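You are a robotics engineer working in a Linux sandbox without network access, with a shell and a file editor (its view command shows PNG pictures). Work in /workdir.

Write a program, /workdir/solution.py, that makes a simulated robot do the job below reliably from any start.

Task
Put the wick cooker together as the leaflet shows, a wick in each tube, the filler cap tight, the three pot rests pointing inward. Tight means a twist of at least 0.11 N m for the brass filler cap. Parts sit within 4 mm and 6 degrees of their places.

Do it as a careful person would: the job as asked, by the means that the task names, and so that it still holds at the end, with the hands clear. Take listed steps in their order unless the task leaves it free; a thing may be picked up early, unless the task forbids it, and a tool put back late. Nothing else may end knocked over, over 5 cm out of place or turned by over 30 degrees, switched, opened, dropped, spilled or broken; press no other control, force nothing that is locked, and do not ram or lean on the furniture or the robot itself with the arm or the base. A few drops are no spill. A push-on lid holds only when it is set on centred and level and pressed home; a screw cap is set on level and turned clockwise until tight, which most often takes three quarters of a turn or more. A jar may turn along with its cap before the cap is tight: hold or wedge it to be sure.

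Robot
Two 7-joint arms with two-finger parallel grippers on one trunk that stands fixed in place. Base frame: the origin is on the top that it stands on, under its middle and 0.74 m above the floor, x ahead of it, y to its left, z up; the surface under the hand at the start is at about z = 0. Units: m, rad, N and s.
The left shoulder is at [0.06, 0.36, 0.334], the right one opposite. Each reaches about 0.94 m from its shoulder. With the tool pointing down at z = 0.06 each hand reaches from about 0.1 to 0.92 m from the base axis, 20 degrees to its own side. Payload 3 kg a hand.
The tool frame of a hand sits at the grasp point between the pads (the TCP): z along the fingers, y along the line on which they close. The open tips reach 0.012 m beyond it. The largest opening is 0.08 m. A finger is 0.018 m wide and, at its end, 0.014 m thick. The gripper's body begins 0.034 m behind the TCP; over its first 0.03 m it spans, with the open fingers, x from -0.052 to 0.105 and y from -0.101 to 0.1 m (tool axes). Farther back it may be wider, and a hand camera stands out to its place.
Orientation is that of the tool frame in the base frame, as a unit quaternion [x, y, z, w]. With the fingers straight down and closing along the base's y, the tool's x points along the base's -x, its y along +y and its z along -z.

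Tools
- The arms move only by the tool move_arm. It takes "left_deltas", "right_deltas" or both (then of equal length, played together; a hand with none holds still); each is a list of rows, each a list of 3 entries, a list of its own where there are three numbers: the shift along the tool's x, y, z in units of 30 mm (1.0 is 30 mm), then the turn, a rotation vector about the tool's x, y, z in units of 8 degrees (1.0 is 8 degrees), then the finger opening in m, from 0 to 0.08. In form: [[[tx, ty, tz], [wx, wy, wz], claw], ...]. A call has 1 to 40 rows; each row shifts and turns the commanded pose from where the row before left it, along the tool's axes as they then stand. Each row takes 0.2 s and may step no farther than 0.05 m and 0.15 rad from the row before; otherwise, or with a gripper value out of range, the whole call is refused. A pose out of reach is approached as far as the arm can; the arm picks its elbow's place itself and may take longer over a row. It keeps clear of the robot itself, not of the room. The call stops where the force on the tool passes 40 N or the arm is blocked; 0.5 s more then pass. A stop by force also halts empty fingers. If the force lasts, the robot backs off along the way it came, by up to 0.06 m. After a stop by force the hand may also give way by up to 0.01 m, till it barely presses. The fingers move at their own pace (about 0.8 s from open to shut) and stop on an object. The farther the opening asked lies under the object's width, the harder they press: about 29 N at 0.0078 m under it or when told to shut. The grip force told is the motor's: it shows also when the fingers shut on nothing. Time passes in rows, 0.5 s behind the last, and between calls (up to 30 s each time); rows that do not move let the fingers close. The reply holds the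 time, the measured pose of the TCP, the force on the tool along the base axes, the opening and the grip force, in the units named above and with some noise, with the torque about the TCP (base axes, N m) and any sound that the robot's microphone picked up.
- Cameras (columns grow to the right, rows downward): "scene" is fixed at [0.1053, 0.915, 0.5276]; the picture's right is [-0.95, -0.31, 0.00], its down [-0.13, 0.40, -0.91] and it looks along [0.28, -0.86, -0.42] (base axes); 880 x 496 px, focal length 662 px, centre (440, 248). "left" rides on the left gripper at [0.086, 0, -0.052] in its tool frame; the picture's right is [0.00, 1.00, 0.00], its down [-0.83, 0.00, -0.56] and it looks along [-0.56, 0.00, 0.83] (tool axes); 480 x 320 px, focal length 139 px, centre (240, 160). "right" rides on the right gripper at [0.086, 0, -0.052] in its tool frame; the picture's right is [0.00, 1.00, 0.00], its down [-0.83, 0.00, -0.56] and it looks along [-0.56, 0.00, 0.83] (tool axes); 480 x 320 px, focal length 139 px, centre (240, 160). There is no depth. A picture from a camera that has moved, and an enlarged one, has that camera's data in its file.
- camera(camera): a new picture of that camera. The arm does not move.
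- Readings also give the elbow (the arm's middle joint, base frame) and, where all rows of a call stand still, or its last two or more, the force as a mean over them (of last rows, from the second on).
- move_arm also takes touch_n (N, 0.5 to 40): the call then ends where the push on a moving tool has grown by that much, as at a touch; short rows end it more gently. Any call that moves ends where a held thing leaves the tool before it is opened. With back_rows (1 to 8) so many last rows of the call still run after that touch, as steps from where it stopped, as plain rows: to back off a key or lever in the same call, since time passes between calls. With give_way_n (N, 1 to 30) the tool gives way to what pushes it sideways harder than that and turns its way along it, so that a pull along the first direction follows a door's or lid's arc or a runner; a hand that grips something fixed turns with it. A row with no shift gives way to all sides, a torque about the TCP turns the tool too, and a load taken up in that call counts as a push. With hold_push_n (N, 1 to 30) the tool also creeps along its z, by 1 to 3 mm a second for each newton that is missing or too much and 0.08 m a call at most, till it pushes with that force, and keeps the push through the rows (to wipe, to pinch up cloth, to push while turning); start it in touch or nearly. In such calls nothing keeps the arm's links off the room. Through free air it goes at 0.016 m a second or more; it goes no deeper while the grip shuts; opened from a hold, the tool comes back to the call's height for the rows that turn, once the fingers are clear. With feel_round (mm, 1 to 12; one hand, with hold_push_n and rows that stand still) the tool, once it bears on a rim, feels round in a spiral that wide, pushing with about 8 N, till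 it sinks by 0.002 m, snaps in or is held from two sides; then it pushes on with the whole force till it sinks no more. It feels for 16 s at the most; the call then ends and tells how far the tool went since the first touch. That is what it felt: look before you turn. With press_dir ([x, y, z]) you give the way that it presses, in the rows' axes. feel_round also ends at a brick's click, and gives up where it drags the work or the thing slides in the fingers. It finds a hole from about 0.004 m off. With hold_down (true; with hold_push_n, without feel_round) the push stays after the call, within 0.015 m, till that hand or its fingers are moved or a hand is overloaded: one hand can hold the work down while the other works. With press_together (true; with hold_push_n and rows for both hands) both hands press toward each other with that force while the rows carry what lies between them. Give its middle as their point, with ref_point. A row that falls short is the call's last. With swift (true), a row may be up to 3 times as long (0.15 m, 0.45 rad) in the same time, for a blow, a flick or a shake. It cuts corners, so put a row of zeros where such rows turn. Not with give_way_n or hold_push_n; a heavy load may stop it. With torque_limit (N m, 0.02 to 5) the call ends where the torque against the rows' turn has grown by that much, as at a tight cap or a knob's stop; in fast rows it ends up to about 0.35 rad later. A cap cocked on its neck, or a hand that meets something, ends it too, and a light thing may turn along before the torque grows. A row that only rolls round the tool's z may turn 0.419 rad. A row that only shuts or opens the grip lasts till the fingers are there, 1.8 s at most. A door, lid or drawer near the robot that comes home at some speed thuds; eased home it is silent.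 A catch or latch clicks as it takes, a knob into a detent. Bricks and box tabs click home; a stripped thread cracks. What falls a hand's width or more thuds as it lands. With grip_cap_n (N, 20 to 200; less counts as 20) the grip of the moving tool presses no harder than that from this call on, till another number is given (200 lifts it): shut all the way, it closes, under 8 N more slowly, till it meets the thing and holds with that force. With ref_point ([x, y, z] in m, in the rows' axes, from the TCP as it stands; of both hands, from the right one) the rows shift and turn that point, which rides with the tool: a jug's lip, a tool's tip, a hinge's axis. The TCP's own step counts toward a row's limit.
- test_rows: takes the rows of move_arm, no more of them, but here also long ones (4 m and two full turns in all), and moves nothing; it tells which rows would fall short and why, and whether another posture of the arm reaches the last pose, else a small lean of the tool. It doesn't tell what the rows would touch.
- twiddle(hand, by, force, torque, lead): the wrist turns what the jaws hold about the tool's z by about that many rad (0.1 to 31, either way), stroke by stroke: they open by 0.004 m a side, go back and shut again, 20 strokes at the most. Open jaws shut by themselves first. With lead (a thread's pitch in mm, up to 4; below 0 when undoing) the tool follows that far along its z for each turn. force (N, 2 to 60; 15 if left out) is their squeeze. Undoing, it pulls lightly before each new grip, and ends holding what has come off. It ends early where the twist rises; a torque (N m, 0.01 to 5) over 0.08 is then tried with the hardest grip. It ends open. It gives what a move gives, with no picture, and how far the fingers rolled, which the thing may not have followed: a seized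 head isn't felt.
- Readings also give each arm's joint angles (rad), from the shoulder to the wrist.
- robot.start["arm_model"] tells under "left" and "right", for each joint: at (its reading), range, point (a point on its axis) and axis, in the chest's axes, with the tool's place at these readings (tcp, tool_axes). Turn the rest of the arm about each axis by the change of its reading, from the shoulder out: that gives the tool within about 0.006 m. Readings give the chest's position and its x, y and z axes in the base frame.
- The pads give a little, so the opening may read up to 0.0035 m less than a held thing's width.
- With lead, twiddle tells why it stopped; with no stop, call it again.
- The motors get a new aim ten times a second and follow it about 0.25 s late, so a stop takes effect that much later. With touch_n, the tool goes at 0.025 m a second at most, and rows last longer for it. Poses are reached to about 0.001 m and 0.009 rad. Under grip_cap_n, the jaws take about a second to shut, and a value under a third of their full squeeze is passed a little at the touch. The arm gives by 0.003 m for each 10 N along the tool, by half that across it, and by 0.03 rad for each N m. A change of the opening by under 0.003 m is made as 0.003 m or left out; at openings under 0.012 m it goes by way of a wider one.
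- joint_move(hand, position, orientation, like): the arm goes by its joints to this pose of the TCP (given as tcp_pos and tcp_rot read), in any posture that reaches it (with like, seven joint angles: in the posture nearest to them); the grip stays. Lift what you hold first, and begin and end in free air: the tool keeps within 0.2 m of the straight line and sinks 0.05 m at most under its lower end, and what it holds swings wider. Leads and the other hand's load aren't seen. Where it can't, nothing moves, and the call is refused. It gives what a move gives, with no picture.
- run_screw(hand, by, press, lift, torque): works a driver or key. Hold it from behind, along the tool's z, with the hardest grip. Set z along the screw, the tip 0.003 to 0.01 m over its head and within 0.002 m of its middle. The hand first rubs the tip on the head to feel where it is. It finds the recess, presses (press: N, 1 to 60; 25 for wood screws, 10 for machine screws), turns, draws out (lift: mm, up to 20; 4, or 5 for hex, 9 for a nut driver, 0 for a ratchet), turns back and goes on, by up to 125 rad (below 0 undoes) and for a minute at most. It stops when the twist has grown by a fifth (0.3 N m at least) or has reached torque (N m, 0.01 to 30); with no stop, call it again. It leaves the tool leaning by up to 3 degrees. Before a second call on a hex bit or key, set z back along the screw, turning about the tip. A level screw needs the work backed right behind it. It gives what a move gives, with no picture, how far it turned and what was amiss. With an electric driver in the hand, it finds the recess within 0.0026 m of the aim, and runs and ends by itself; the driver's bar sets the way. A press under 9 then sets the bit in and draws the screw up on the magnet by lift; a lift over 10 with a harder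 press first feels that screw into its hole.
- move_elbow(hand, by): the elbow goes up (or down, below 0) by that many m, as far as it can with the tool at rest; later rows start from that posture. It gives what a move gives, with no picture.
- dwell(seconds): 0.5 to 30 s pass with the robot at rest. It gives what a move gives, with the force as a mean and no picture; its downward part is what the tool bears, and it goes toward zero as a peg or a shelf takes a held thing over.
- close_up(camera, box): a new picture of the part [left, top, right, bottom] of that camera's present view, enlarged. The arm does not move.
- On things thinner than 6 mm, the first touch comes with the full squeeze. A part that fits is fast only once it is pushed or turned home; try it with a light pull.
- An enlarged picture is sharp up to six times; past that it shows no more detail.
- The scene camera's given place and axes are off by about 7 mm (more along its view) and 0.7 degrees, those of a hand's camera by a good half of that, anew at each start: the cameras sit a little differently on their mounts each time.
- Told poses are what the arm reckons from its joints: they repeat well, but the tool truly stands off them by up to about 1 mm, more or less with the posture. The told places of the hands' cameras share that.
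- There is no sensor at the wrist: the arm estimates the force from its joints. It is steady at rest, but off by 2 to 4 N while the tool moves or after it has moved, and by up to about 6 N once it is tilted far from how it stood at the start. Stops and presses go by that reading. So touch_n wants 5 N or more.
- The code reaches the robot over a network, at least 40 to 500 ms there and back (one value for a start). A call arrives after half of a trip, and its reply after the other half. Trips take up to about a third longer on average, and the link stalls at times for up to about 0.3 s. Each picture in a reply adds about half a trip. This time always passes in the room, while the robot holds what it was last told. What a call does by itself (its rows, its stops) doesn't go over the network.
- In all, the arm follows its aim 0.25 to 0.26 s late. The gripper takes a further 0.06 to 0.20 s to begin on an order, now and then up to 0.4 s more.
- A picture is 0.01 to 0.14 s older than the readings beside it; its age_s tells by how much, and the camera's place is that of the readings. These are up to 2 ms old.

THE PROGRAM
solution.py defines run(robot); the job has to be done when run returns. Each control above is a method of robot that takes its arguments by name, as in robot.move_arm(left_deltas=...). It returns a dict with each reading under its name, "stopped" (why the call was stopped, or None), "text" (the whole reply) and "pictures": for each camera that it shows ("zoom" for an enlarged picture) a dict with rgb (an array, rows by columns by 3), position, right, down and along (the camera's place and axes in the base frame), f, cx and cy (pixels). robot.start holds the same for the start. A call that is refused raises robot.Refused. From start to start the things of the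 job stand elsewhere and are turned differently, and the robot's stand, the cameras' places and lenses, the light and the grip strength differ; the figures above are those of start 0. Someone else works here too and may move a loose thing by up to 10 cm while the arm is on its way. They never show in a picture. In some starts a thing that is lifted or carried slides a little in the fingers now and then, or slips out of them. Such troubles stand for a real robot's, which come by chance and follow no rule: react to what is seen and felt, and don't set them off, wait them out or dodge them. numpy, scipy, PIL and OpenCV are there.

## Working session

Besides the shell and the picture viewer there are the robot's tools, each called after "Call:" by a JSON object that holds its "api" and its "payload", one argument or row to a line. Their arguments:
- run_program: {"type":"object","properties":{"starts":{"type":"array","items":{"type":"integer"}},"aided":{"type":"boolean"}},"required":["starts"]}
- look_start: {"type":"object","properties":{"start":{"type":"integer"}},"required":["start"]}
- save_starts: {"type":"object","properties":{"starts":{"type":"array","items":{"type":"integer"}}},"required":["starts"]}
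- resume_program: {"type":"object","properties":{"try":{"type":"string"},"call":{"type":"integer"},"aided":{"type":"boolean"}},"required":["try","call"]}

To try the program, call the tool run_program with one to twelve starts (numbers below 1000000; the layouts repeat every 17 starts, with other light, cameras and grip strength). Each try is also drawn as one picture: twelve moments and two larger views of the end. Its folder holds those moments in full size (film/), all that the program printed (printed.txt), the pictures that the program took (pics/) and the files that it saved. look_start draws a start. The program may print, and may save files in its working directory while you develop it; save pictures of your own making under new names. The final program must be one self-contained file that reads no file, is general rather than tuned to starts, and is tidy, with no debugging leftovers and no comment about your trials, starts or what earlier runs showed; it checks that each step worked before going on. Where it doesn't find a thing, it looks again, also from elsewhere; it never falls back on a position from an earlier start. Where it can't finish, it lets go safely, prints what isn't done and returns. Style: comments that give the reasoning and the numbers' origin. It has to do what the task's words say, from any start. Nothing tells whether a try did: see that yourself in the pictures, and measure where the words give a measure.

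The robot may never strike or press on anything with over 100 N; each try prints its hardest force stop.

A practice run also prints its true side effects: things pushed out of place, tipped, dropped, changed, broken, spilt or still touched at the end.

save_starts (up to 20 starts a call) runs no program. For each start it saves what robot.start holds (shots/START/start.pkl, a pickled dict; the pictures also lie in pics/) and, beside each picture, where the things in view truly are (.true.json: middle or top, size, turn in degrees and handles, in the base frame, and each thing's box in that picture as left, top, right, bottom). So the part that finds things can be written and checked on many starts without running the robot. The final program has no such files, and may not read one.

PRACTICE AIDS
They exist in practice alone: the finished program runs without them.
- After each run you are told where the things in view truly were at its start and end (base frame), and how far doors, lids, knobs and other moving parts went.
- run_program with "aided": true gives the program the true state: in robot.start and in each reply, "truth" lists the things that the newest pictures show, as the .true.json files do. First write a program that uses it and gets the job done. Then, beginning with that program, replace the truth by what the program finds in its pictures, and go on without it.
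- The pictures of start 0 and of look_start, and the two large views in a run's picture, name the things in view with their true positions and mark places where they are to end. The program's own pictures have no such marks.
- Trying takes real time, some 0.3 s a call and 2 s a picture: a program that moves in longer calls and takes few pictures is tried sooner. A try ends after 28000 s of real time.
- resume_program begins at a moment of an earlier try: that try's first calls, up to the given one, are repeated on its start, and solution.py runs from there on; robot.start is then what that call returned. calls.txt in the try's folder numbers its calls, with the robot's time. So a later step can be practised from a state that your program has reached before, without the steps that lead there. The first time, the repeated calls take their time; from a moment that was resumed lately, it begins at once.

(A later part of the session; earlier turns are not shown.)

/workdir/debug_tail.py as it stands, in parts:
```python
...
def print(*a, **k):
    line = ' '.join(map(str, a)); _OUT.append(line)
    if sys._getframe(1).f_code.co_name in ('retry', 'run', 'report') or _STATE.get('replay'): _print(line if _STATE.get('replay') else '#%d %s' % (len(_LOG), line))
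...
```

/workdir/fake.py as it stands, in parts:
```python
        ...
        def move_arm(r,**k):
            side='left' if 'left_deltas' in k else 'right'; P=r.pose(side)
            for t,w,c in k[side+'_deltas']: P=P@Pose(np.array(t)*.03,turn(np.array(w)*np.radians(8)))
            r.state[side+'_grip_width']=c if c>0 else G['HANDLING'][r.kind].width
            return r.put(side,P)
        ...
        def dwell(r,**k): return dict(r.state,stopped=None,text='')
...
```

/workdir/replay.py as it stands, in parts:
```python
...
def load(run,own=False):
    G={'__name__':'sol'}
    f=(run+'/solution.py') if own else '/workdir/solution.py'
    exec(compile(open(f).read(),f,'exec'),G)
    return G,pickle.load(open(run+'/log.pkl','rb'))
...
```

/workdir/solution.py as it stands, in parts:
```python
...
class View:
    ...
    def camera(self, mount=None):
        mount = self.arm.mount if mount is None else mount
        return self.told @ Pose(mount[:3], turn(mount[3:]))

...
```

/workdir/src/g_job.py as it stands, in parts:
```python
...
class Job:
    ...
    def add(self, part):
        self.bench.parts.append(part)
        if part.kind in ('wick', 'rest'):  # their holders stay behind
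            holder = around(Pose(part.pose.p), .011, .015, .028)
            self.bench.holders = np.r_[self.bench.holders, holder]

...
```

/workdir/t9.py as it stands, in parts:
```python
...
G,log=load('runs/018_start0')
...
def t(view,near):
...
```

```bash
cd /workdir && sed -n '/^== cap/,$p' runs/020_start0/debug.txt | grep -v "locate\|STOP" | cut -c1-150 | head -24; python lg2.py 020:0 86 93 cap; for s in 1 2 4; do echo S$s; sed -n '/^== cap/,/^== wick/p' runs/020_start$s/debug.txt | grep -v "locate" | cut -c1-170; done
```

```text
== cap  call 71 t 122 cpu 13
  plan right [ 0.4435 -0.2608  0.0266] lean 12 yaw 135
    fit #74 confirm cap n1 sup 0.88 d [0.1 -0.1 -0.0] [-0.3  0.1  0. ] tilt 0.4 err [-0.2 0.8 -2.0] true tilt 0
  plan right [ 0.4435 -0.2599  0.0246] lean 12 yaw 135
    fit #79 confirm cap n1 sup 0.98 d [0.5 -0.2 0.5] [ 0.4  0.1 -0. ] tilt 0.5 err [0.1 0.2 -0.2] true tilt 0
    fit #82 confirm cap n1 sup 0.96 d [0.4 -0.3 0.2] [ 0.3  0.2 -0. ] tilt 0.4 err [0.6 -0.2 0.1] true tilt 0
  picked call 85 w 0.0263
    fit #88 measure_over_seat cap n1 sup 1.00 d [0.9 -0.1 -1.1] [ 0.1  1.3 -0. ] tilt 1.3 err [-2.1 -0.7 0.9] true tilt 0
    fit #89 measure_over_seat tank n1 sup 0.67 d [0.4 0.1 0.0] [ 0.   0.  -0.1] tilt 0.0 err [0.2 0.2 -0.4] true tilt 0
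Trying again: the filler cap stopped 9 mm short of its seat.
== cap  call 93 t 169 cpu 16
    fit #96 measure_over_seat cap n1 sup 1.00 d [0.3 -0.1 -0.3] [-0.   1.8 -0. ] tilt 1.8 err [-2.4 -1.3 1.2] true tilt 1
    fit #97 measure_over_seat tank n1 sup 0.71 d [-0.3 0.1 -0.1] [-0.   0.   0.1] tilt 0.0 err [-0.1 0.4 -0.5] true tilt 0
    fit #99 measure_over_seat cap n1 sup 0.97 d [0.1 -0.1 -0.1] [-0.   0.2  0. ] tilt 0.5 err [-2.6 -0.5 1.4] true tilt 1
    fit #100 measure_over_seat tank n1 sup 0.73 d [0.7 0.0 0.1] [ 0.   0.  -0.1] tilt 0.0 err [0.5 0.4 -0.3] true tilt 0
Trying again: the filler cap stopped 9 mm short of its seat.
== cap  call 104 t 182 cpu 16
    fit #107 measure_over_seat cap n1 sup 0.97 d [-0.1 -0.0 0.1] [-0.   1.7  0. ] tilt 1.6 err [-2.6 -0.8 1.4] true tilt 1
    fit #108 measure_over_seat tank n1 sup 0.70 d [-0.3 -0.3 -0.0] [ 0.  -0.  -0.1] tilt 0.0 err [0.3 0.2 -0.4] true tilt 0
Trying again: the filler cap stopped 9 mm short of its seat.
== cap  call 112 t 192 cpu 17
    fit #115 measure_over_seat cap n1 sup 0.97 d [-0.1 -0.0 0.0] [-0.1  1.7  0. ] tilt 1.8 err [-2.9 -1.2 1.6] true tilt 1
    fit #116 measure_over_seat tank n1 sup 0.73 d [0.4 0.1 0.1] [0. 0. 0.] tilt 0.0 err [0.6 0.2 -0.3] true tilt 0
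    fit #118 measure_over_seat cap n1 sup 0.97 d [-0.0 -0.0 0.0] [-0.   0.1  0. ] tilt 0.2 err [-3.1 -0.9 1.5] true tilt 1
86 joint r 0 {} [0.2743 0.0673 0.1798] z [ 0.199  0.055 -0.978] F [0.1, -0.4, 0.8] w 0.0263 
87 move_ r 7 {} [0.2741 0.0678 0.1071] z [ 0.199  0.055 -0.978] F [0.5, -0.7, 3.5] w 0.0263 
88 close_up [('filler cap', [0.275, 0.068, 0.097], 0, -44.0)]
89 close_up [('filler cap', [0.275, 0.068, 0.097], 0, -44.0)]
90 move_ r 1 {} [0.2758 0.0685 0.1076] z [ 0.214  0.061 -0.975] F [0.8, -0.7, 1.9] w 0.0263 
91 move_ r 7 {'touch_n': 6.0} [0.2765 0.0678 0.095 ] z [ 0.213  0.058 -0.975] F [-0.3, 1.1, 4.2] w 0.0263 stopped in row 6 (right hand): the force on the tool changed
92 move_ r 4 {} [0.2765 0.0685 0.1069] z [ 0.213  0.058 -0.975] F [0.6, 0.5, 2.3] w 0.0263 
93 move_ r 4 {} [0.2766 0.0683 0.1405] z [ 0.213  0.058 -0.975] F [-0.2, 0.7, 0.2] w 0.0263 
S1
== cap  call 73 t 120 cpu 14
  plan right [ 0.4092 -0.3431  0.028 ] lean -3 yaw 59
    fit #78 confirm cap n1 sup 0.59 d [-0.2 -0.0 -0.2] [-0.   0.3 -0.1] tilt 36.3 err [-2.2 1.8 3.4] true tilt 33
  plan right [ 0.4098 -0.343   0.0281] lean -11 yaw 43
    fit #83 confirm cap n1 sup 0.34 d [-0.1 -0.1 0.0] [ 0.1 -0.  -0. ] tilt 32.1 err [-1.0 0.3 0.2] true tilt 33
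Trying again: the filler cap is not where it was.
== cap  call 84 t 146 cpu 16
  scan [ 0.4057 -0.3455  0.    ]
  found cap [ 0.4076 -0.3436  0.006 ]
  plan right [ 0.4071 -0.352   0.0208] lean -30 yaw -90
    fit #94 confirm cap n1 sup 0.91 d [0.1 -0.1 0.1] [-0.1 -0.  -0. ] tilt 25.3 err [0.9 -0.5 -1.0] true tilt 33
  plan right [ 0.4072 -0.3528  0.022 ] lean -37 yaw -90
    fit #99 confirm cap n1 sup 1.00 d [-0.0 0.0 0.1] [0.1 0.  0. ] tilt 35.3 err [0.2 0.5 0.8] true tilt 33
    fit #102 confirm cap n1 sup 1.00 d [0.1 0.0 0.1] [0. 0. 0.] tilt 35.4 err [0.3 0.5 0.7] true tilt 33
   STOP 104 move_arm stopped in row 7 (right hand): the arm was blocked; the commanded pose is now the measured one
  picked call 105 w 0.0259
   STOP 105 move_arm stopped in row 2 (right hand): the arm was blocked; the commanded pose is now the measured one
Trying again: the right arm stopped on its way: stopped in row 2 (right hand): the arm was blocked; the commanded pose is now the measured one.
== cap  call 106 t 184 cpu 19
    fit #110 measure_over_seat cap n1 sup 0.97 d [0.3 0.1 -0.2] [-0.1 -0.8 -0. ] tilt 0.9 err [-0.2 -0.0 0.6] true tilt 2
    fit #111 measure_over_seat tank n1 sup 0.62 d [0.6 2.5 -0.0] [-0.  0.  0.] tilt 0.0 err [0.0 2.2 -0.6] true tilt 0
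   STOP 113 move_arm stopped in row 7 (right hand): the force on the tool changed by as much as was asked; the commanded pose now lies on the row's line, as far along as 
    fit #116 check_seated cap n1 sup 1.00 d [-0.3 -0.2 0.4] [ 0.2  0.4 -0. ] tilt 0.4 err [-1.0 0.4 -0.2] true tilt 0
    fit #121 see_tank tank n1 sup 0.66 d [-0.6 -2.5 -0.1] [-0.  -0.  -0.3] tilt 0.0 err [-0.6 -0.3 -0.7] true tilt 0
   STOP 124 twiddle the force on the tool changed by as much as was asked; the commanded pose is now the measured one
twiddle the force on the tool changed by as much as was asked; the commanded pose is now the measured one .0, 0.0], [0.0, 1.0, 0.0], [0.0, 0.0, 1.0]]
stops so far: 2
stopped: the force on the tool changed by as much as was asked; the commanded pose is now the measured one
fingers rolled: 10.647
strokes: 4
   REFUSED joint_move it found no way there; nothing moved
Trying again: the left arm stopped on its way: it found no way there; nothing moved.
   REFUSED joint_move it found no way there; nothing moved
Trying again: the left arm stopped on its way: it found no way there; nothing moved.
   REFUSED joint_move it found no way there; nothing moved
Trying again: the left arm stopped on its way: it found no way there; nothing moved.
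== cap  call 136 t 294 cpu 20
  scan [ 0.4076 -0.3436  0.    ]
  scan [ 0.3553 -0.4067  0.    ]
  scan [ 0.3569 -0.1867  0.    ]
  scan [ 0.1553 -0.4053  0.    ]
  scan [ 0.1569 -0.1853  0.    ]
Not done: there is no clear way for the left arm.
calls 172 t 359 cpu 25
S2
== cap  call 61 t 96 cpu 11
  plan right [ 0.4639 -0.3627  0.025 ] lean -12 yaw 60
    fit #66 confirm cap n1 sup 0.96 d [-0.0 0.0 0.1] [0.2 0.3 0. ] tilt 0.4 err [-0.3 0.2 1.0] true tilt 0
  plan right [ 0.4642 -0.363   0.0276] lean -12 yaw 60
    fit #71 confirm cap n1 sup 0.96 d [0.0 -0.0 0.1] [-0.1  0.2  0. ] tilt 0.2 err [0.1 -0.0 0.7] true tilt 0
   STOP 73 move_arm stopped in row 4 (right hand): the force on the tool changed by as much as was asked; the commanded pose now lies on the row's line, as far along as t
Trying again: the fingers met something on the way to the filler cap.
== cap  call 76 t 119 cpu 12
  scan [ 0.4634 -0.3636  0.    ]
  found cap [ 0.4645 -0.3644  0.0068]
  found rest [ 0.4572 -0.2963  0.0079]
  plan right [ 0.464  -0.3653  0.0254] lean -12 yaw -120
    fit #84 confirm cap n1 sup 0.92 d [0.0 -0.0 0.1] [-0.1 -0.1 -0. ] tilt 0.2 err [0.2 -0.0 -1.0] true tilt 0
  plan right [ 0.4636 -0.3649  0.0256] lean -12 yaw -120
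    fit #89 confirm cap n1 sup 1.00 d [0.1 0.2 0.4] [ 0.4 -0.1  0. ] tilt 0.4 err [0.3 -0.1 0.1] true tilt 0
    fit #92 confirm cap n1 sup 1.00 d [-0.1 -0.0 0.5] [ 0.5 -0.   0. ] tilt 0.5 err [0.0 -0.4 0.4] true tilt 0
  picked call 95 w 0.0259
    fit #99 measure_over_seat cap n1 sup 0.97 d [0.5 0.0 3.0] [0.1 1.6 0. ] tilt 1.8 err [0.5 0.2 0.3] true tilt 1
    fit #100 measure_over_seat tank n1 sup 0.72 d [-0.2 0.7 0.1] [ 0.  -0.  -0.3] tilt 0.0 err [-0.1 0.1 -0.9] true tilt 0
    fit #102 measure_over_seat cap n1 sup 0.97 d [-0.2 0.1 0.1] [0.  0.2 0. ] tilt 0.4 err [-0.1 0.2 -0.0] true tilt 0
    fit #103 measure_over_seat tank n1 sup 0.69 d [-0.1 -0.2 0.1] [ 0. -0. -0.] tilt 0.0 err [-0.2 -0.0 -0.8] true tilt 0
   STOP 105 move_arm stopped in row 7 (right hand): the force on the tool changed by as much as was asked; the commanded pose now lies on the row's line, as far along as 
    fit #108 check_seated cap n1 sup 0.92 d [-0.1 -0.3 -0.1] [-0.  -0.9 -0. ] tilt 0.9 err [-0.3 -0.0 -0.9] true tilt 0
    fit #115 see_tank tank n1 sup 0.83 d [0.2 -0.1 -0.2] [0.  0.  0.1] tilt 0.0 err [-0.0 -0.2 -1.0] true tilt 0
   STOP 118 twiddle the twist at the wrist rose to the torque asked for
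twiddle the twist at the wrist rose to the torque asked for 
chest position: [-0.0001, 0.0001, 0.334]
chest axes: [[1.0, 0.0, 0.0], [0.0, 1.0, 0.0], [0.0, 0.0, 1.0]]
fingers rolled: 12.444
strokes: 6
stopped: the twist at the wrist rose to the torque asked for
   REFUSED joint_move it found no way there; nothing moved
Trying again: the left arm stopped on its way: it found no way there; nothing moved.
   REFUSED joint_move it found no way there; nothing moved
Trying again: the left arm stopped on its way: it found no way there; nothing moved.
   REFUSED joint_move it found no way there; nothing moved
Trying again: the left arm stopped on its way: it found no way there; nothing moved.
== cap  call 131 t 240 cpu 18
  scan [ 0.4645 -0.3644  0.    ]
  scan [ 0.3629 -0.4562 -0.    ]
  scan [ 0.3639 -0.2362 -0.    ]
  scan [ 0.1629 -0.4553 -0.    ]
  scan [ 0.1639 -0.2353 -0.    ]
  scan [ 0.3649 -0.0362 -0.    ]
  scan [ 0.1649 -0.0353 -0.    ]
Trying again: there is no clear way for the left arm.
== cap  call 187 t 324 cpu 24
  scan [ 0.4645 -0.3644  0.    ]
  scan [ 0.3629 -0.4562 -0.    ]
  scan [ 0.3639 -0.2362 -0.    ]
  scan [ 0.1629 -0.4553 -0.    ]
  scan [ 0.1639 -0.2353 -0.    ]
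  scan [ 0.3649 -0.0362 -0.    ]
  scan [ 0.1649 -0.0353 -0.    ]
Not done: there is no clear way for the left arm.
calls 244 t 414 cpu 31
S4
== cap  call 68 t 116 cpu 15
  plan left [ 0.3607 -0.3038  0.0263] lean -12 yaw -90
    fit #70 confirm cap n1 sup 0.98 d [0.0 0.0 0.0] [ 0.1 -0.4  0. ] tilt 0.4 err [-0.0 -0.6 0.0] true tilt 0
  plan left [ 0.361  -0.3046  0.0266] lean -12 yaw -90
    fit #75 confirm cap n1 sup 1.00 d [-0.1 0.3 0.3] [0.5 0.4 0. ] tilt 0.6 err [-0.5 -0.3 -0.3] true tilt 0
    fit #78 confirm cap n1 sup 1.00 d [-0.1 0.3 0.7] [ 0.3  0.  -0. ] tilt 0.3 err [-0.6 -0.4 0.3] true tilt 0
  picked call 81 w 0.0259
    fit #85 measure_over_seat cap n1 sup 0.94 d [0.0 -0.1 1.3] [0.2 1.2 0. ] tilt 1.2 err [-0.1 -0.4 0.6] true tilt 0
    fit #86 measure_over_seat tank n1 sup 0.73 d [0.1 0.0 0.1] [0.  0.  0.2] tilt 0.0 err [-0.0 0.0 -0.3] true tilt 0
   STOP 88 move_arm stopped in row 7 (left hand): the force on the tool changed by as much as was asked; the commanded pose now lies on the row's line, as far along as th
    fit #91 check_seated cap n1 sup 1.00 d [-0.3 0.6 0.1] [ 0.2 -0.9  0. ] tilt 0.9 err [-0.3 0.6 -0.3] true tilt 0
    fit #98 see_tank tank n1 sup 0.64 d [0.5 0.3 -0.1] [-0.  0. -0.] tilt 0.0 err [0.5 0.3 -0.5] true tilt 0
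   STOP 101 twiddle the twist at the wrist rose to the torque asked for
twiddle the twist at the wrist rose to the torque asked for 
chest position: [0.0002, -0.0002, 0.334]
chest axes: [[1.0, 0.0, 0.0], [0.0, 1.0, 0.0], [0.0, 0.0, 1.0]]
fingers rolled: 12.252
strokes: 6
stopped: the twist at the wrist rose to the torque asked for
    fit #113 turn_tank tank n3 sup 0.79 d [1.3 -0.2 -0.5] [-0.   0.  -1.1] tilt 0.0 err [-0.2 0.1 -0.5] true tilt 0
== wick  call 114 t 245 cpu 18
```

```bash
cd /workdir && python lg2.py 020:1 100 131 cap,tank | cut -c1-230; python - <<'E'
import pickle,numpy as np
for s,idx in ((1,(103,104,105,123,124,125,126,127,128,129)),(2,(72,73,117,118,121,122,123,124)),(4,(100,101,262,263,264))):
  L=pickle.load(open(f'/workdir/runs/020_start{s}/log.pkl','rb'))
  for i in idx:
    n,k,r=L[i]
    if isinstance(r,str): print(s,i,n,k['hand'],np.round(k['position'],3),np.round(k['like'],2)); continue
    side=k.get('hand') or ('left' if 'left_deltas' in k else 'right')
    print(s,i,n,side,r[side+'_tcp_pos'],r[side+'_joint angles'],r[side+'_contact_force'],r[side+'_ft_torque'],'| other',r[('left' if side=='right' else 'right')+'_tcp_pos'])
E
```

```text
100 move_ r 4 {} [ 0.4057 -0.3651  0.046 ] z [ 0.017  0.735 -0.678] F [-0.3, 1.8, 1.4] w 0.0419 
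101 move_ r 8 {'touch_n': 6.0} [ 0.4073 -0.3537  0.0232] z [ 0.017  0.735 -0.678] F [-0.4, 0.3, 2.9] w 0.0419 
102 close_up [(' fuel tank', [0.333, -0.002, 0.062], 0, 83.0), ('filler cap', [0.407, -0.347, 0.014], 33, -88.0)]
103 move_ r 1 {} [ 0.4072 -0.3538  0.0233] z [ 0.017  0.735 -0.678] F [-0.3, 0.1, 2.9] w 0.0259 
104 move_ r 8 {} [ 0.4048 -0.3675  0.0453] z [ 0.015  0.734 -0.679] F [-0.2, 1.1, 0.2] w 0.0259 stopped in row 7 (right hand): the arm was blocked; the comm
105 move_ r 11 {} [ 0.4049 -0.3676  0.048 ] z [ 0.017  0.734 -0.678] F [-0.3, 1.0, -0.2] w 0.0259 stopped in row 2 (right hand): the arm was blocked; the comm
106 move_ r 11 {} [ 0.4049 -0.3678  0.2206] z [ 0.015  0.734 -0.679] F [-0.6, 2.1, 0.3] w 0.0259 
107 joint r 0 {} [ 0.4465 -0.2216  0.2148] z [-0.333  0.363 -0.87 ] F [-0.7, 0.7, -0.2] w 0.0259 
108 joint r 0 {} [ 0.4189 -0.0134  0.2199] z [-0.21  -0.027 -0.977] F [1.0, -0.6, -1.0] w 0.0259 
109 move_ r 10 {} [ 0.4188 -0.014   0.1077] z [-0.205 -0.027 -0.978] F [0.0, 0.2, 0.7] w 0.0259 
110 close_up [(' fuel tank', [0.333, -0.002, 0.062], 0, 83.0), ('filler cap', [0.418, -0.014, 0.096], 2, 8.0)]
111 close_up [(' fuel tank', [0.333, -0.002, 0.062], 0, 83.0), ('filler cap', [0.419, -0.014, 0.097], 2, 8.0)]
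112 move_ r 1 {} [ 0.4198 -0.0118  0.1089] z [-0.221 -0.028 -0.975] F [-0.5, -0.4, -0.7] w 0.0259 
113 move_ r 7 {'touch_n': 6.0} [ 0.4202 -0.0118  0.0882] z [-0.219 -0.028 -0.975] F [0.0, -1.0, 0.5] w 0.0259 stopped in row 7 (right hand): the force on the tool changed
114 move_ r 1 {} [ 0.4202 -0.0117  0.0881] z [-0.219 -0.028 -0.975] F [-0.1, -0.3, 0.6] w 0.04 
115 move_ r 7 {} [ 0.4201 -0.0113  0.1241] z [-0.219 -0.028 -0.975] F [-0.1, -0.7, -1.3] w 0.04 
116 close_up [(' fuel tank', [0.333, -0.002, 0.062], 0, 83.0), ('filler cap', [0.42, -0.012, 0.077], 0, 9.0)]
117 joint r 0 {} [ 0.4493 -0.4172  0.6006] z [ 0.004  0.004 -1.   ] F [-0.1, -0.1, 0.1] w 0.04 
118 move_ l 1 {} [0.4006 0.7001 0.4197] z [-0.    -0.002 -1.   ] F [1.4, -0.8, -1.2] w 0.0419 
119 joint l 0 {} [0.5862 0.3566 0.268 ] z [ 0.005  0.004 -1.   ] F [1.8, -2.3, -1.1] w 0.0419 
120 joint l 0 {} [ 0.4186 -0.0107  0.1186] z [ 0.     0.002 -1.   ] F [1.0, -2.3, -1.2] w 0.0419 
121 close_up [(' fuel tank', [0.333, -0.002, 0.062], 0, 83.0), ('filler cap', [0.42, -0.012, 0.077], 0, 9.0)]
122 move_ l 1 {} [ 0.4182 -0.0139  0.1179] z [ 0. -0. -1.] F [0.3, -2.7, -0.1] w 0.0419 
123 move_ l 9 {'touch_n': 6.0} [ 0.4184 -0.0142  0.0888] z [ 0. -0. -1.] F [-0.6, -0.9, -0.8] w 0.0419 
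124 twidd l 0 {'by': 14, 'force': 15, 'torque': 0.2, 'lead': 2} [ 0.4197 -0.0135  0.1281] z [-0.013  0.002 -1.   ] F [2.6, -1.2, -0.9] w 0.0797 the force on the tool changed by as much as was asked; the c
125 move_ l 1 {} [ 0.4196 -0.0135  0.1281] z [-0.013  0.002 -1.   ] F [2.4, -1.3, -1.3] w 0.0416 
126 move_ l 8 {} [ 0.4189 -0.0133  0.1684] z [-0.01   0.002 -1.   ] F [2.6, -2.1, -2.8] w 0.0416 
127 joint l 0 {} [0.3334 0.0132 0.2035] z [ 0.001 -0.001 -1.   ] F [-0.3, -2.4, -3.5] w 0.0416 
128 close_up [(' fuel tank', [0.333, -0.03, 0.062], 0, 72.0), ('filler cap', [0.416, -0.057, 0.074], 0, 173.0)]
129 joint_move REFUSED it found no way there; nothing moved
130 joint l 0 {} [0.3333 0.0133 0.2034] z [ 0.  0. -1.] F [-0.6, -2.2, -3.4] w 0.0416 
131 close_up [(' fuel tank', [0.333, -0.03, 0.062], 0, 72.0), ('filler cap', [0.416, -0.057, 0.074], 0, 173.0)]
1 103 move_arm right [0.4072, -0.3538, 0.0233] [-0.265, 0.396, 0.007, 2.59, 1.204, 0.869, 0.155] [-0.3, 0.1, 2.9] [-0.39, -0.18, 0.28] | other [0.4006, 0.6989, 0.4198]
1 104 move_arm right [0.4048, -0.3675, 0.0453] [-0.279, 0.321, -0.026, 2.616, 1.127, 0.906, 0.204] [-0.2, 1.1, 0.2] [-0.34, 0.01, 0.06] | other [0.4007, 0.6987, 0.4198]
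1 105 move_arm right [0.4049, -0.3676, 0.048] [-0.279, 0.312, -0.026, 2.62, 1.124, 0.909, 0.211] [-0.3, 1.0, -0.2] [-0.14, -0.13, 0.05] | other [0.4006, 0.6989, 0.4198]
1 123 move_arm left [0.4184, -0.0142, 0.0888] [0.824, 0.349, -0.016, 2.332, 0.01, 0.461, -2.742] [-0.6, -0.9, -0.8] [0.03, -0.17, -0.04] | other [0.4495, -0.4167, 0.5997]
1 124 twiddle left [0.4197, -0.0135, 0.1281] [0.476, 0.271, 0.316, 2.328, -0.141, 0.571, -0.724] [2.6, -1.2, -0.9] [0.27, 0.1, -0.02] | other [0.4494, -0.4167, 0.5997]
1 125 move_arm left [0.4196, -0.0135, 0.1281] [0.478, 0.271, 0.314, 2.328, -0.143, 0.571, -0.724] [2.4, -1.3, -1.3] [0.27, 0.08, -0.01] | other [0.4495, -0.4167, 0.5997]
1 126 move_arm left [0.4189, -0.0133, 0.1684] [0.461, 0.178, 0.34, 2.323, -0.087, 0.661, -0.763] [2.6, -2.1, -2.8] [0.14, 0.27, 0.09] | other [0.4495, -0.4167, 0.5997]
1 127 joint_move left [0.3334, 0.0132, 0.2035] [0.89, -0.11, 0.012, 2.571, 0.002, 0.677, -0.668] [-0.3, -2.4, -3.5] [0.17, -0.14, -0.11] | other [0.4495, -0.4163, 0.5997]Traceback (most recent call last):
  File "<stdin>", line 8, in <module>
KeyError: 'right_tcp_pos'
```

View /workdir/runs/020_start1/film.png

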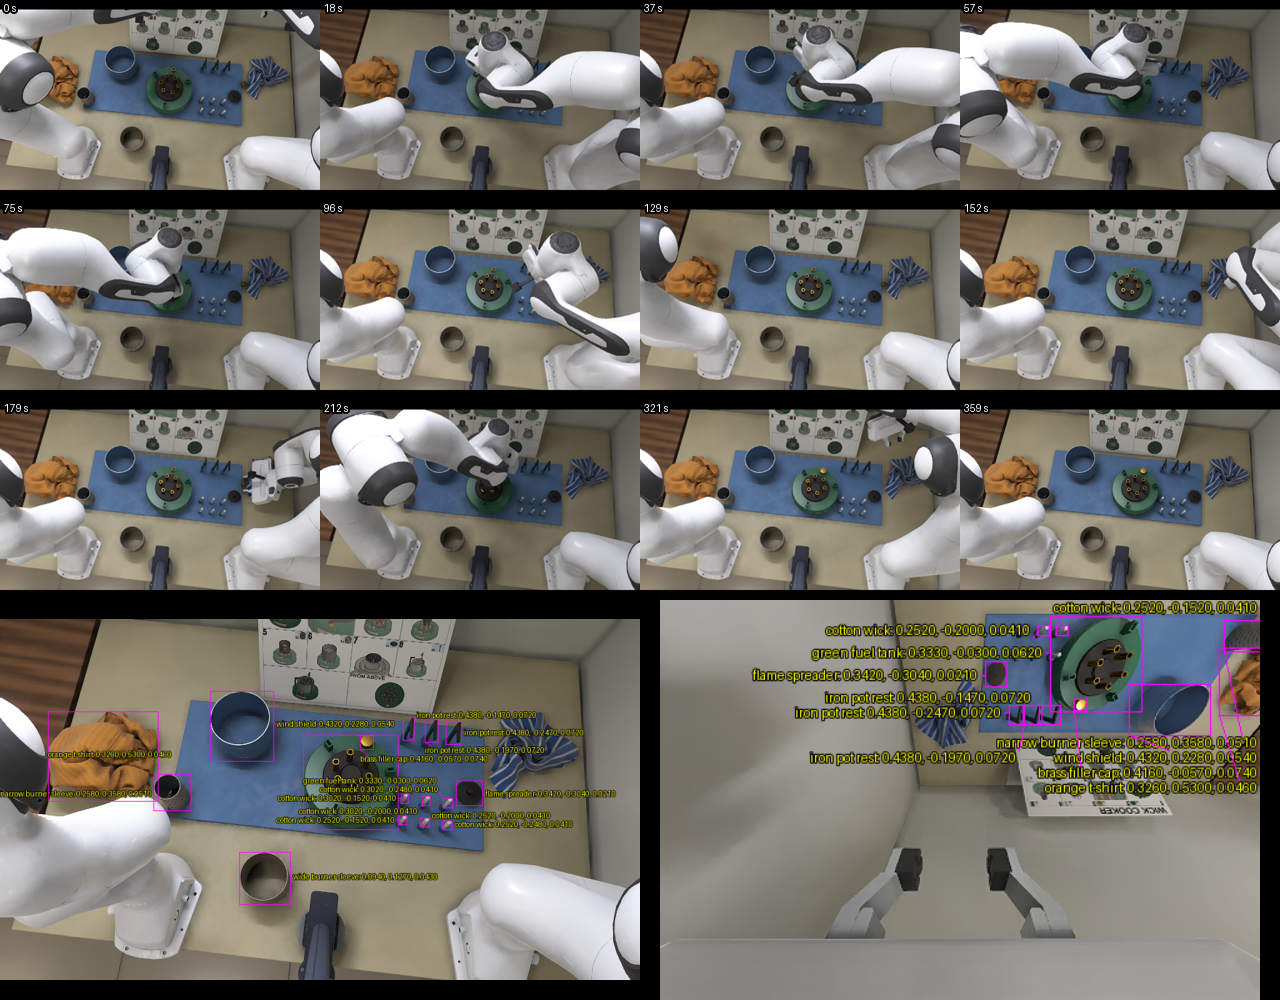

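```bash
cd /workdir && cat > t12.py <<'E'
import pickle,numpy as np,sys,glob
from scipy.spatial.transform import Rotation as Ro
np.set_printoptions(suppress=True,linewidth=220,precision=3)
for run in sys.argv[1:]:
  L=pickle.load(open(run+'/log.pkl','rb')); last=L[0][2]; seen=set()
  for i,(n,k,r) in enumerate(L):
    if isinstance(r,str):
        side=k['hand']; key=tuple(np.round(k['position'],2))
        if key in seen: continue
        seen.add(key)
        print(run[-10:],i,side,'from',last[side+'_tcp_pos'],np.array(last[side+'_joint angles']),'\n      to',np.round(k['position'],3),np.round(k['like'],2),'z',Ro.from_quat(k['orientation']).as_matrix()[:,2],'x',Ro.from_quat(k['orientation']).as_matrix()[:,0],r)
    elif 'left_tcp_pos' in r:
        last=r
        if n=='twiddle': print(run[-10:],i,'twiddle',r[k['hand']+'_tcp_pos'],r[k['hand']+'_grip_width'],r['time_s'])
E
python t12.py runs/020_start*; python lg2.py 020:2 71 75 cap | cut -c1-200; sed -n '/^== wick/,$p' runs/020_start4/debug.txt | grep -v "locate\|confirm" | cut -c1-150
```

```text
020_start0 17 right from [0.3535, 0.0524, 0.2196] [ 0.813  0.035  0.14   2.344 -0.007  0.764 -3.492] 
      to [0.262 0.125 0.22 ] [ 1.42  0.25 -0.02  2.1  -0.77  1.24 -0.79] z [ 0.612 -0.354 -0.707] x [ 0.612 -0.354  0.707] it found no way there; nothing moved
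020_start1 18 right from [0.3268, -0.0207, 0.2203] [ 0.953 -0.173 -0.049  2.587 -0.016  0.73  -3.274] 
      to [0.255 0.073 0.22 ] [ 1.39  0.19 -0.01  2.16 -0.64  1.35 -0.65] z [ 0.5   -0.5   -0.707] x [ 0.5   -0.5    0.707] it found no way there; nothing moved
020_start1 124 twiddle [0.4197, -0.0135, 0.1281] 0.0797 285.6
020_start1 129 left from [0.3334, 0.0132, 0.2035] [ 0.89  -0.11   0.012  2.571  0.002  0.677 -0.668] 
      to [ 0.242 -0.094  0.157] [ 1.42  0.36 -0.02  2.1  -0.64  1.27 -0.57] z [ 0.5    0.5   -0.707] x [0.5   0.5   0.707] it found no way there; nothing moved
020_start2 118 twiddle [0.2734, -0.032, 0.088] 0.0409 231.3
020_start2 124 left from [0.3715, -0.0171, 0.2026] [ 0.796  0.021  0.084  2.416  0.003  0.705 -1.222] 
      to [ 0.253 -0.097  0.158] [ 1.42  0.29 -0.03  2.21 -0.82  1.13 -0.67] z [ 0.612  0.354 -0.707] x [0.612 0.354 0.707] it found no way there; nothing moved
020_start4 101 twiddle [0.2754, 0.0184, 0.085] 0.041 231.5
020_start4 264 left from [0.4297, 0.0239, 0.2695] [ 0.801 -0.065 -0.063  2.318 -0.007  0.888 -2.396] 
      to [ 0.235 -0.102  0.224] [ 1.45  0.25 -0.01  2.06 -0.61  1.4  -0.64] z [ 0.5    0.5   -0.707] x [0.5   0.5   0.707] it found no way there; nothing moved
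71 close_up [('filler cap', [0.464, -0.364, 0.016], 0, 166.0)]
72 move_ r 1 {} [ 0.4645 -0.3632  0.0535] z [-0.101 -0.178 -0.979] F [-0.2, -0.9, -0.4] w 0.042 
73 move_ r 8 {'touch_n': 6.0} [ 0.464  -0.3634  0.0481] z [-0.105 -0.172 -0.98 ] F [-0.9, -4.4, -0.4] w 0.042 stopped in row 4 (right hand): the force on the tool changed
74 move_ r 1 {} [ 0.4641 -0.3634  0.0482] z [-0.105 -0.172 -0.98 ] F [-0.6, -4.6, -0.9] w 0.042 
75 move_ r 5 {} [ 0.4647 -0.3632  0.0741] z [-0.104 -0.177 -0.979] F [-0.3, -1.2, -3.5] w 0.042 
== wick  call 114 t 245 cpu 18
  plan left [ 0.302  -0.1518  0.0666] lean -0 yaw -150
  plan left [ 0.3023 -0.1521  0.0651] lean -0 yaw -150
  picked call 130 w 0.0090
    fit #133 measure_over_seat wick n1 sup 0.99 d [-0.6 -0.1 0.2] [-0.   0.3  0. ] tilt 0.5 err [0.1 -0.8 -0.6] true tilt 0
    fit #134 measure_over_seat tank n1 sup 0.84 d [0.0 -0.4 -0.0] [-0.  -0.  -0.4] tilt 0.0 err [-0.2 -0.3 -0.5] true tilt 0
    fit #139 check_seated wick n1 sup 0.97 d [0.5 0.0 0.1] [0.2 0.2 0. ] tilt 0.3 err [0.4 -1.2 -0.4] true tilt 0
== wick  call 140 t 290 cpu 21
  plan left [ 0.2518 -0.152   0.0663] lean -0 yaw -75
  plan left [ 0.251  -0.1527  0.0646] lean 0 yaw -75
  picked call 152 w 0.0086
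    fit #155 measure_over_seat wick n1 sup 0.96 d [-0.7 -0.1 0.3] [-0.   0.3  0. ] tilt 0.4 err [-1.6 0.2 -0.3] true tilt 0
    fit #156 measure_over_seat tank n1 sup 0.75 d [-0.3 0.3 0.0] [-0.   0.  -0.1] tilt 0.0 err [-0.5 -0.0 -0.5] true tilt 0
    fit #161 check_seated wick n1 sup 0.98 d [-0.1 -0.1 -0.6] [-0.1 -0.2  0. ] tilt 0.2 err [-0.8 -0.1 -1.1] true tilt 0
== wick  call 162 t 324 cpu 24
  plan left [ 0.3019 -0.1997  0.0664] lean -0 yaw -30
  plan left [ 0.301  -0.2     0.0652] lean 0 yaw -30
  picked call 175 w 0.0083
    fit #178 measure_over_seat wick n1 sup 0.95 d [-0.1 -0.0 1.3] [ 0.1 -0.   0. ] tilt 0.3 err [0.1 -0.2 -0.3] true tilt 0
    fit #179 measure_over_seat tank n1 sup 0.74 d [0.1 -0.1 -0.1] [-0.   0.   0.1] tilt 0.0 err [-0.4 -0.1 -0.6] true tilt 0
    fit #184 check_seated wick n1 sup 0.96 d [0.5 -0.3 -0.2] [0.3 0.4 0. ] tilt 0.5 err [0.9 -0.5 -0.8] true tilt 0
== wick  call 185 t 362 cpu 27
  plan left [ 0.2518 -0.2001  0.0663] lean -0 yaw -45
  plan left [ 0.2524 -0.2     0.0649] lean -0 yaw -75
  picked call 198 w 0.0086
   STOP 199 joint_move stopped (left hand): the held thing left the tool; the commanded pose is now the measured one
   SOUND 199 None  0.0], [-0.0001, 1.0, 0.0], [0.0, 0.0, 1.0]] heard: thud stopped (left hand): the held thing left the tool; the commanded pose is no
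Trying again: the left arm stopped on its way: stopped (left hand): the held thing left the tool; the commanded pose is now the measured one.
== wick  call 200 t 387 cpu 30
    fit #202 measure_over_seat wick n1 sup 0.42 d [0.3 0.1 0.4] [-0.2  0.8  0. ] tilt 0.5 err [0.7 38.4 54.3] true tilt 0
Trying again: the wick cannot be made out in the fingers.
== wick  call 203 t 390 cpu 30
    fit #206 measure_over_seat wick n1 sup 0.70 d [1.6 0.4 1.3] [-0.6  3.6  0.1] tilt 3.4 err [2.6 40.2 53.6] true tilt 0
    fit #207 measure_over_seat tank n1 sup 0.81 d [-0.4 -0.2 0.1] [ 0.  -0.  -0.2] tilt 0.0 err [-0.8 -0.3 -0.5] true tilt 0
    fit #209 measure_over_seat wick n1 sup 0.69 d [0.6 0.3 -0.7] [-0.6  1.3  0.1] tilt 1.7 err [2.0 38.4 55.3] true tilt 0
    fit #210 measure_over_seat tank n1 sup 0.81 d [0.2 0.4 0.0] [ 0.   0.  -0.1] tilt 0.0 err [-0.6 0.0 -0.5] true tilt 0
Trying again: the wick slipped out of the fingers.
== wick  call 213 t 401 cpu 31
  plan left [ 0.3018 -0.2477  0.0665] lean 0 yaw -135
  plan left [ 0.3009 -0.248   0.0653] lean 0 yaw -135
  picked call 227 w 0.0086
    fit #230 measure_over_seat wick n1 sup 1.00 d [-0.7 -0.1 -0.6] [-0.1  0.1 -0. ] tilt 0.1 err [-0.0 -0.3 0.3] true tilt 0
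    fit #231 measure_over_seat tank n1 sup 0.81 d [0.4 0.1 0.0] [-0.  -0.   0.1] tilt 0.0 err [-0.2 0.1 -0.5] true tilt 0
    fit #236 check_seated wick n1 sup 0.97 d [0.2 -0.2 -0.1] [ 0.2  0.2 -0. ] tilt 0.3 err [0.0 -1.2 -0.5] true tilt 0
== wick  call 237 t 436 cpu 34
  plan left [ 0.2518 -0.2479  0.066 ] lean -0 yaw -105
  plan left [ 0.2527 -0.2488  0.0649] lean -0 yaw -105
  picked call 252 w 0.0086
    fit #255 measure_over_seat wick n1 sup 1.00 d [-0.5 -0.1 0.2] [ 0.   0.2 -0. ] tilt 0.4 err [-0.6 -0.2 0.1] true tilt 0
    fit #256 measure_over_seat tank n1 sup 0.84 d [-0.5 -0.3 0.1] [ 0. -0.  0.] tilt 0.0 err [-0.7 -0.2 -0.4] true tilt 0
    fit #261 check_seated wick n1 sup 0.97 d [-0.3 0.1 -0.2] [ 0.  -0.3 -0. ] tilt 0.3 err [-0.8 -0.1 -0.6] true tilt 0
== wick  call 262 t 475 cpu 37
  scan [0.3601 0.0248 0.    ]
   REFUSED joint_move it found no way there; nothing moved
Trying again: the left arm stopped on its way: it found no way there; nothing moved.
== wick  call 265 t 477 cpu 37
  scan [0.3601 0.0248 0.    ]
   REFUSED joint_move it found no way there; nothing moved
Trying again: the left arm stopped on its way: it found no way there; nothing moved.
== wick  call 268 t 478 cpu 37
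  scan [0.3601 0.0248 0.    ]
   REFUSED joint_move it found no way there; nothing moved
Trying again: the left arm stopped on its way: it found no way there; nothing moved.
== wick  call 271 t 479 cpu 37
  scan [0.3601 0.0248 0.    ]
   REFUSED joint_move it found no way there; nothing moved
Not done: the left arm stopped on its way: it found no way there; nothing moved.
calls 276 t 485 cpu 37
```

```bash
cd /workdir
cat > x20.py <<'E'
import numpy as np
from scipy.spatial.transform import Rotation as Ro
def show(tag,r,side):
    print(tag,r['time_s'],r[side+'_tcp_pos'],r[side+'_contact_force'],r[side+'_ft_torque'],r[side+'_grip_width'],r[side+'_joint angles'][6],r['stopped'], [l for l in r['text'].split('\n') if not l.startswith(('left','right','chest','time','stopped'))])
def run(robot):
    side='right'; r=robot.start; R=Ro.from_quat(r[side+'_tcp_rot']).as_matrix(); down=(R.T@[0,0,-1]).tolist()
    mv=lambda rows,**k: robot.move_arm(**{side+'_deltas':rows},**k)
    r=mv([[[0,0,0],[0,0,0],0]]*2,hold_push_n=6,feel_round=4,press_dir=down); show('feel',r,side)
    r=robot.dwell(seconds=.5); show('dwell',r,side)
    r=mv([[[0,0,0],[0,0,0],0]]*2); show('still',r,side)
    r=mv([[[0,0,0],[0,0,0],0.04]]); show('open',r,side)
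    r=mv([[list(np.array(down)*-.3),[0,0,0],0.04]]*4); show('up',r,side)
    print([(t['name'],t['centre'],t['tilt']) for t in robot.camera(camera=side)['truth'] if 'cap' in t['name'] or 'tank' in t['name']])
E
cp x20.py solution.py
```

```text
(no output)
```

Call:
{"api": "resume_program", "payload": {
  "try": "020_start0",
  "call": 91,
  "aided": true
}}

```text
start 0: the program ran to its end; ended at 180 s after 6 calls; force stops 0; side effects: none; picture: runs/021_start0/film.png
truly, at the start (base frame, m): green fuel tank middle [0.362, 0.068, 0.062], turned -90.0 degrees; cotton wick middle [0.252, -0.102, 0.041], turned -90.0 degrees; cotton wick middle [0.252, -0.15, 0.041], turned -90.0 degrees; cotton wick middle [0.252, -0.198, 0.041], turned -90.0 degrees; cotton wick middle [0.302, -0.102, 0.041], turned -90.0 degrees; cotton wick middle [0.302, -0.15, 0.041], turned -90.0 degrees; cotton wick middle [0.302, -0.198, 0.041], turned -90.0 degrees; narrow burner sleeve middle [0.311, 0.404, 0.051], turned -13.0 degrees; wide burner sleeve middle [0.281, 0.271, 0.051], turned 110.0 degrees; wind shield middle [0.432, 0.278, 0.054], turned -90.0 degrees; flame spreader middle [0.257, -0.258, 0.021], turned -87.0 degrees; iron pot rest middle [0.438, -0.097, 0.072], turned 0.0 degrees; iron pot rest middle [0.438, -0.147, 0.072], turned 0.0 degrees; iron pot rest middle [0.439, -0.197, 0.072], turned 0.0 degrees; brass filler cap middle [0.443, -0.26, 0.016], turned 75.0 degrees; leaflet middle [0.627, 0.105, 0.133], turned -90.0 degrees
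truly, at the end (base frame, m): green fuel tank middle [0.362, 0.068, 0.062], turned -90.0 degrees; cotton wick middle [0.252, -0.102, 0.041], turned -90.0 degrees; cotton wick middle [0.252, -0.15, 0.041], turned -90.0 degrees; cotton wick middle [0.252, -0.198, 0.041], turned -90.0 degrees; cotton wick middle [0.302, -0.102, 0.041], turned -90.0 degrees; cotton wick middle [0.302, -0.15, 0.041], turned -90.0 degrees; narrow burner sleeve middle [0.311, 0.404, 0.051], turned -13.0 degrees; wide burner sleeve middle [0.281, 0.271, 0.051], turned 110.0 degrees; wind shield middle [0.432, 0.278, 0.054], turned -90.0 degrees; flame spreader middle [0.257, -0.258, 0.021], turned -87.0 degrees; iron pot rest middle [0.438, -0.097, 0.072], turned 0.0 degrees; iron pot rest middle [0.438, -0.147, 0.072], turned 0.0 degrees; iron pot rest middle [0.438, -0.197, 0.072], turned 0.0 degrees; brass filler cap middle [0.275, 0.068, 0.077], turned -43.0 degrees; blue work board middle [0.362, 0.068, 0.018], turned -90.0 degrees; leaflet middle [0.627, 0.105, 0.133], turned -90.0 degrees
feel 173.3 [0.2756, 0.0683, 0.0861] [-1.5, 1.3, 2.8] [-0.36, -0.36, -0.15] 0.0263 1.522 stopped in row 2 (right hand): it sank and bears again, or is held from two sides; the commanded pose is now the measured one ['the right tool went since the first touch: [-0.0004, -0.0001, -0.0073]']
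dwell 174.7 [0.2756, 0.0683, 0.0861] [-1.4, 1.4, 2.7] [-0.34, -0.37, -0.13] 0.0263 1.522 None []
still 176.0 [0.2756, 0.0683, 0.0861] [-1.4, 1.4, 2.6] [-0.32, -0.35, -0.14] 0.0263 1.522 None []
open 177.3 [0.2756, 0.0682, 0.0861] [-1.5, 1.0, 2.6] [-0.32, -0.34, -0.13] 0.0403 1.522 None []
up 178.9 [0.2756, 0.0682, 0.1221] [-1.4, -0.1, 0.8] [0.01, -0.16, 0.17] 0.0403 1.384 None []
[('green fuel tank', [0.362, 0.068, 0.062], 0), ('brass filler cap', [0.275, 0.068, 0.077], 0)]
```

```bash
cd /workdir && cat > x21.py <<'E'
import numpy as np
from scipy.spatial.transform import Rotation as Ro
def run(robot):
    side='left'; r=robot.start
    mv=lambda rows,**k: robot.move_arm(**{side+'_deltas':rows},**k)
    def show(tag,r):
        print(tag,r['time_s'],r[side+'_tcp_pos'],r[side+'_contact_force'],r[side+'_ft_torque'][2],r[side+'_grip_width'],np.array(r[side+'_joint angles'])[[0,2,6]],(r['stopped'] or '')[:90])
    def look(): print('    ',[(t['centre'],t['yaw']) for t in robot.camera(camera=side)['truth'] if 'cap' in t['name'] or 'tank' in t['name']])
    u=np.radians(8); print([l for l in r['text'].split('\n') if 'allow' in l])
    for k in range(7):
        r=mv([[[0,0,0],[0,0,0],0]]); show('shut',r)
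        r=mv([[[0,0,.06/2/np.pi*.002/.03],[0,0,.06/u],0]]*40,torque_limit=.2); show('turn',r); stop=r['stopped']
        r=robot.dwell(seconds=.5); show('dwell',r); look()
        r=mv([[[0,0,0],[0,0,0],.034]])
        if stop: break
        r=mv([[[0,0,0],[0,0,-.3/u],.034]]*8); show('back',r)
    for lim in (.15,.2,.25):
        r=mv([[[0,0,0],[0,0,-.15/u],.034]]*2); show('back',r)
        r=mv([[[0,0,0],[0,0,0],0]]); show('shut',r)
        r=mv([[[0,0,0],[0,0,.01/u],0]]*25,torque_limit=lim); show('turn',r)
        r=robot.dwell(seconds=.5); show('dwell',r); look()
        r=mv([[[0,0,0],[0,0,0],.034]])
    r=mv([[[0,0,-.3],[0,0,0],.034]]*4)
E
cp x21.py solution.py
```

```text
(no output)
```

Call:
{"api": "resume_program", "payload": {
  "try": "020_start1",
  "call": 123,
  "aided": true
}}

```text
start 1: the program ran to its end; ended at 302 s after 24 calls; force stops 0; side effects: none; picture: runs/022_start1/film.png
truly, at the start (base frame, m): green fuel tank middle [0.333, -0.002, 0.062], turned 83.0 degrees; cotton wick middle [0.252, -0.152, 0.041], turned -90.0 degrees; cotton wick middle [0.252, -0.2, 0.041], turned -90.0 degrees; cotton wick middle [0.252, -0.248, 0.041], turned -90.0 degrees; cotton wick middle [0.302, -0.152, 0.041], turned -90.0 degrees; cotton wick middle [0.302, -0.2, 0.041], turned -90.0 degrees; cotton wick middle [0.302, -0.248, 0.041], turned -90.0 degrees; narrow burner sleeve middle [0.258, 0.358, 0.051], turned -170.0 degrees; wide burner sleeve middle [0.094, 0.127, 0.043], turned 57.0 degrees; wind shield middle [0.432, 0.228, 0.054], turned -90.0 degrees; flame spreader middle [0.342, -0.304, 0.021], turned -90.0 degrees; iron pot rest middle [0.438, -0.147, 0.072], turned 0.0 degrees; iron pot rest middle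 [0.439, -0.197, 0.072], turned 0.0 degrees; iron pot rest middle [0.439, -0.247, 0.072], turned 0.0 degrees; brass filler cap middle [0.407, -0.347, 0.014], turned -88.0 degrees; leaflet middle [0.629, -0.002, 0.133], turned -90.0 degrees
truly, at the end (base frame, m): green fuel tank middle [0.333, -0.002, 0.062], turned 83.0 degrees; cotton wick middle [0.252, -0.152, 0.041], turned -90.0 degrees; cotton wick middle [0.252, -0.2, 0.041], turned -90.0 degrees; cotton wick middle [0.252, -0.248, 0.041], turned -90.0 degrees; cotton wick middle [0.302, -0.152, 0.041], turned -90.0 degrees; cotton wick middle [0.302, -0.2, 0.041], turned -90.0 degrees; cotton wick middle [0.302, -0.248, 0.041], turned -90.0 degrees; narrow burner sleeve middle [0.258, 0.358, 0.051], turned -170.0 degrees; wide burner sleeve middle [0.094, 0.127, 0.043], turned 57.0 degrees; wind shield middle [0.432, 0.228, 0.054], turned -90.0 degrees; flame spreader middle [0.342, -0.304, 0.021], turned -90.0 degrees; iron pot rest middle [0.438, -0.147, 0.072], turned 0.0 degrees; iron pot rest middle [0.438, -0.197, 0.072], turned 0.0 degrees; iron pot rest middle [0.438, -0.247, 0.072], turned 0.0 degrees; brass filler cap middle [0.419, -0.012, 0.074], turned 8.0 degrees; blue work board middle [0.362, 0.018, 0.018], turned -90.0 degrees
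[]
shut 276.0 [0.4187, -0.0131, 0.0868] [1.4, -1.4, 0.1] -0.11 0.0259 [ 0.318  0.452 -1.784] 
turn 277.0 [0.419, -0.013, 0.0868] [1.2, -1.7, -1.2] -0.13 0.0259 [ 0.314  0.454 -1.794] stopped in row 2 (left hand): the torque grew by the amount asked; the commanded pose is n
dwell 278.3 [0.419, -0.013, 0.0868] [0.9, -2.0, -1.4] -0.1 0.0259 [ 0.314  0.454 -1.794] 
     [([0.333, -0.002, 0.062], 83.0), ([0.419, -0.012, 0.074], 10.0)]
back 281.0 [0.4189, -0.0131, 0.0866] [2.3, -1.5, -0.7] -0.09 0.0339 [ 0.368  0.403 -1.52 ] 
shut 282.1 [0.4187, -0.0132, 0.0864] [1.9, -1.3, -0.8] -0.13 0.0259 [ 0.368  0.405 -1.522] 
turn 283.4 [0.4187, -0.0132, 0.0864] [1.9, -1.8, -0.9] -0.08 0.0259 [ 0.367  0.407 -1.531] stopped in row 3 (left hand): the torque grew by the amount asked; the commanded pose is n
dwell 284.6 [0.4187, -0.0132, 0.0864] [1.8, -1.9, -0.9] -0.07 0.0259 [ 0.367  0.407 -1.531] 
     [([0.333, -0.002, 0.062], 83.0), ([0.419, -0.012, 0.074], 9.0)]
back 288.0 [0.4187, -0.0132, 0.0862] [0.8, -0.7, -2.0] 0.12 0.0339 [ 0.421  0.356 -1.262] 
shut 289.1 [0.4189, -0.0133, 0.0863] [1.5, -1.0, -1.8] 0.13 0.0259 [ 0.419  0.358 -1.264] 
turn 291.1 [0.4189, -0.0133, 0.0863] [0.9, -0.6, -1.7] 0.16 0.0259 [ 0.415  0.361 -1.281] stopped in row 4 (left hand): the torque grew by the amount asked; the commanded pose is n
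dwell 292.4 [0.4189, -0.0132, 0.0863] [0.9, -0.6, -1.6] 0.16 0.0259 [ 0.415  0.361 -1.281] 
     [([0.333, -0.002, 0.062], 83.0), ([0.419, -0.012, 0.074], 8.0)]
back 295.0 [0.419, -0.0131, 0.086] [0.4, -2.7, -1.6] 0.01 0.0339 [ 0.468  0.312 -1.012] 
shut 296.2 [0.419, -0.0131, 0.086] [0.6, -2.8, -1.5] 0.03 0.0259 [ 0.468  0.312 -1.014] 
turn 297.4 [0.4191, -0.0131, 0.086] [0.3, -2.8, -0.8] -0.03 0.0259 [ 0.466  0.314 -1.021] stopped in row 3 (left hand): the torque grew by the amount asked; the commanded pose is n
dwell 298.6 [0.4191, -0.0131, 0.086] [0.3, -2.8, -0.9] -0.03 0.0259 [ 0.466  0.314 -1.021] 
     [([0.333, -0.002, 0.062], 83.0), ([0.419, -0.012, 0.074], 8.0)]
```

```bash
cd /workdir && sed -n 120,125p runs/020_start1/calls.txt
```

```text
120 212.2 s close_up
121 214.2 s move_arm
122 216.7 s move_arm
123 285.6 s twiddle
124 286.9 s move_arm
125 289.3 s move_arm
```

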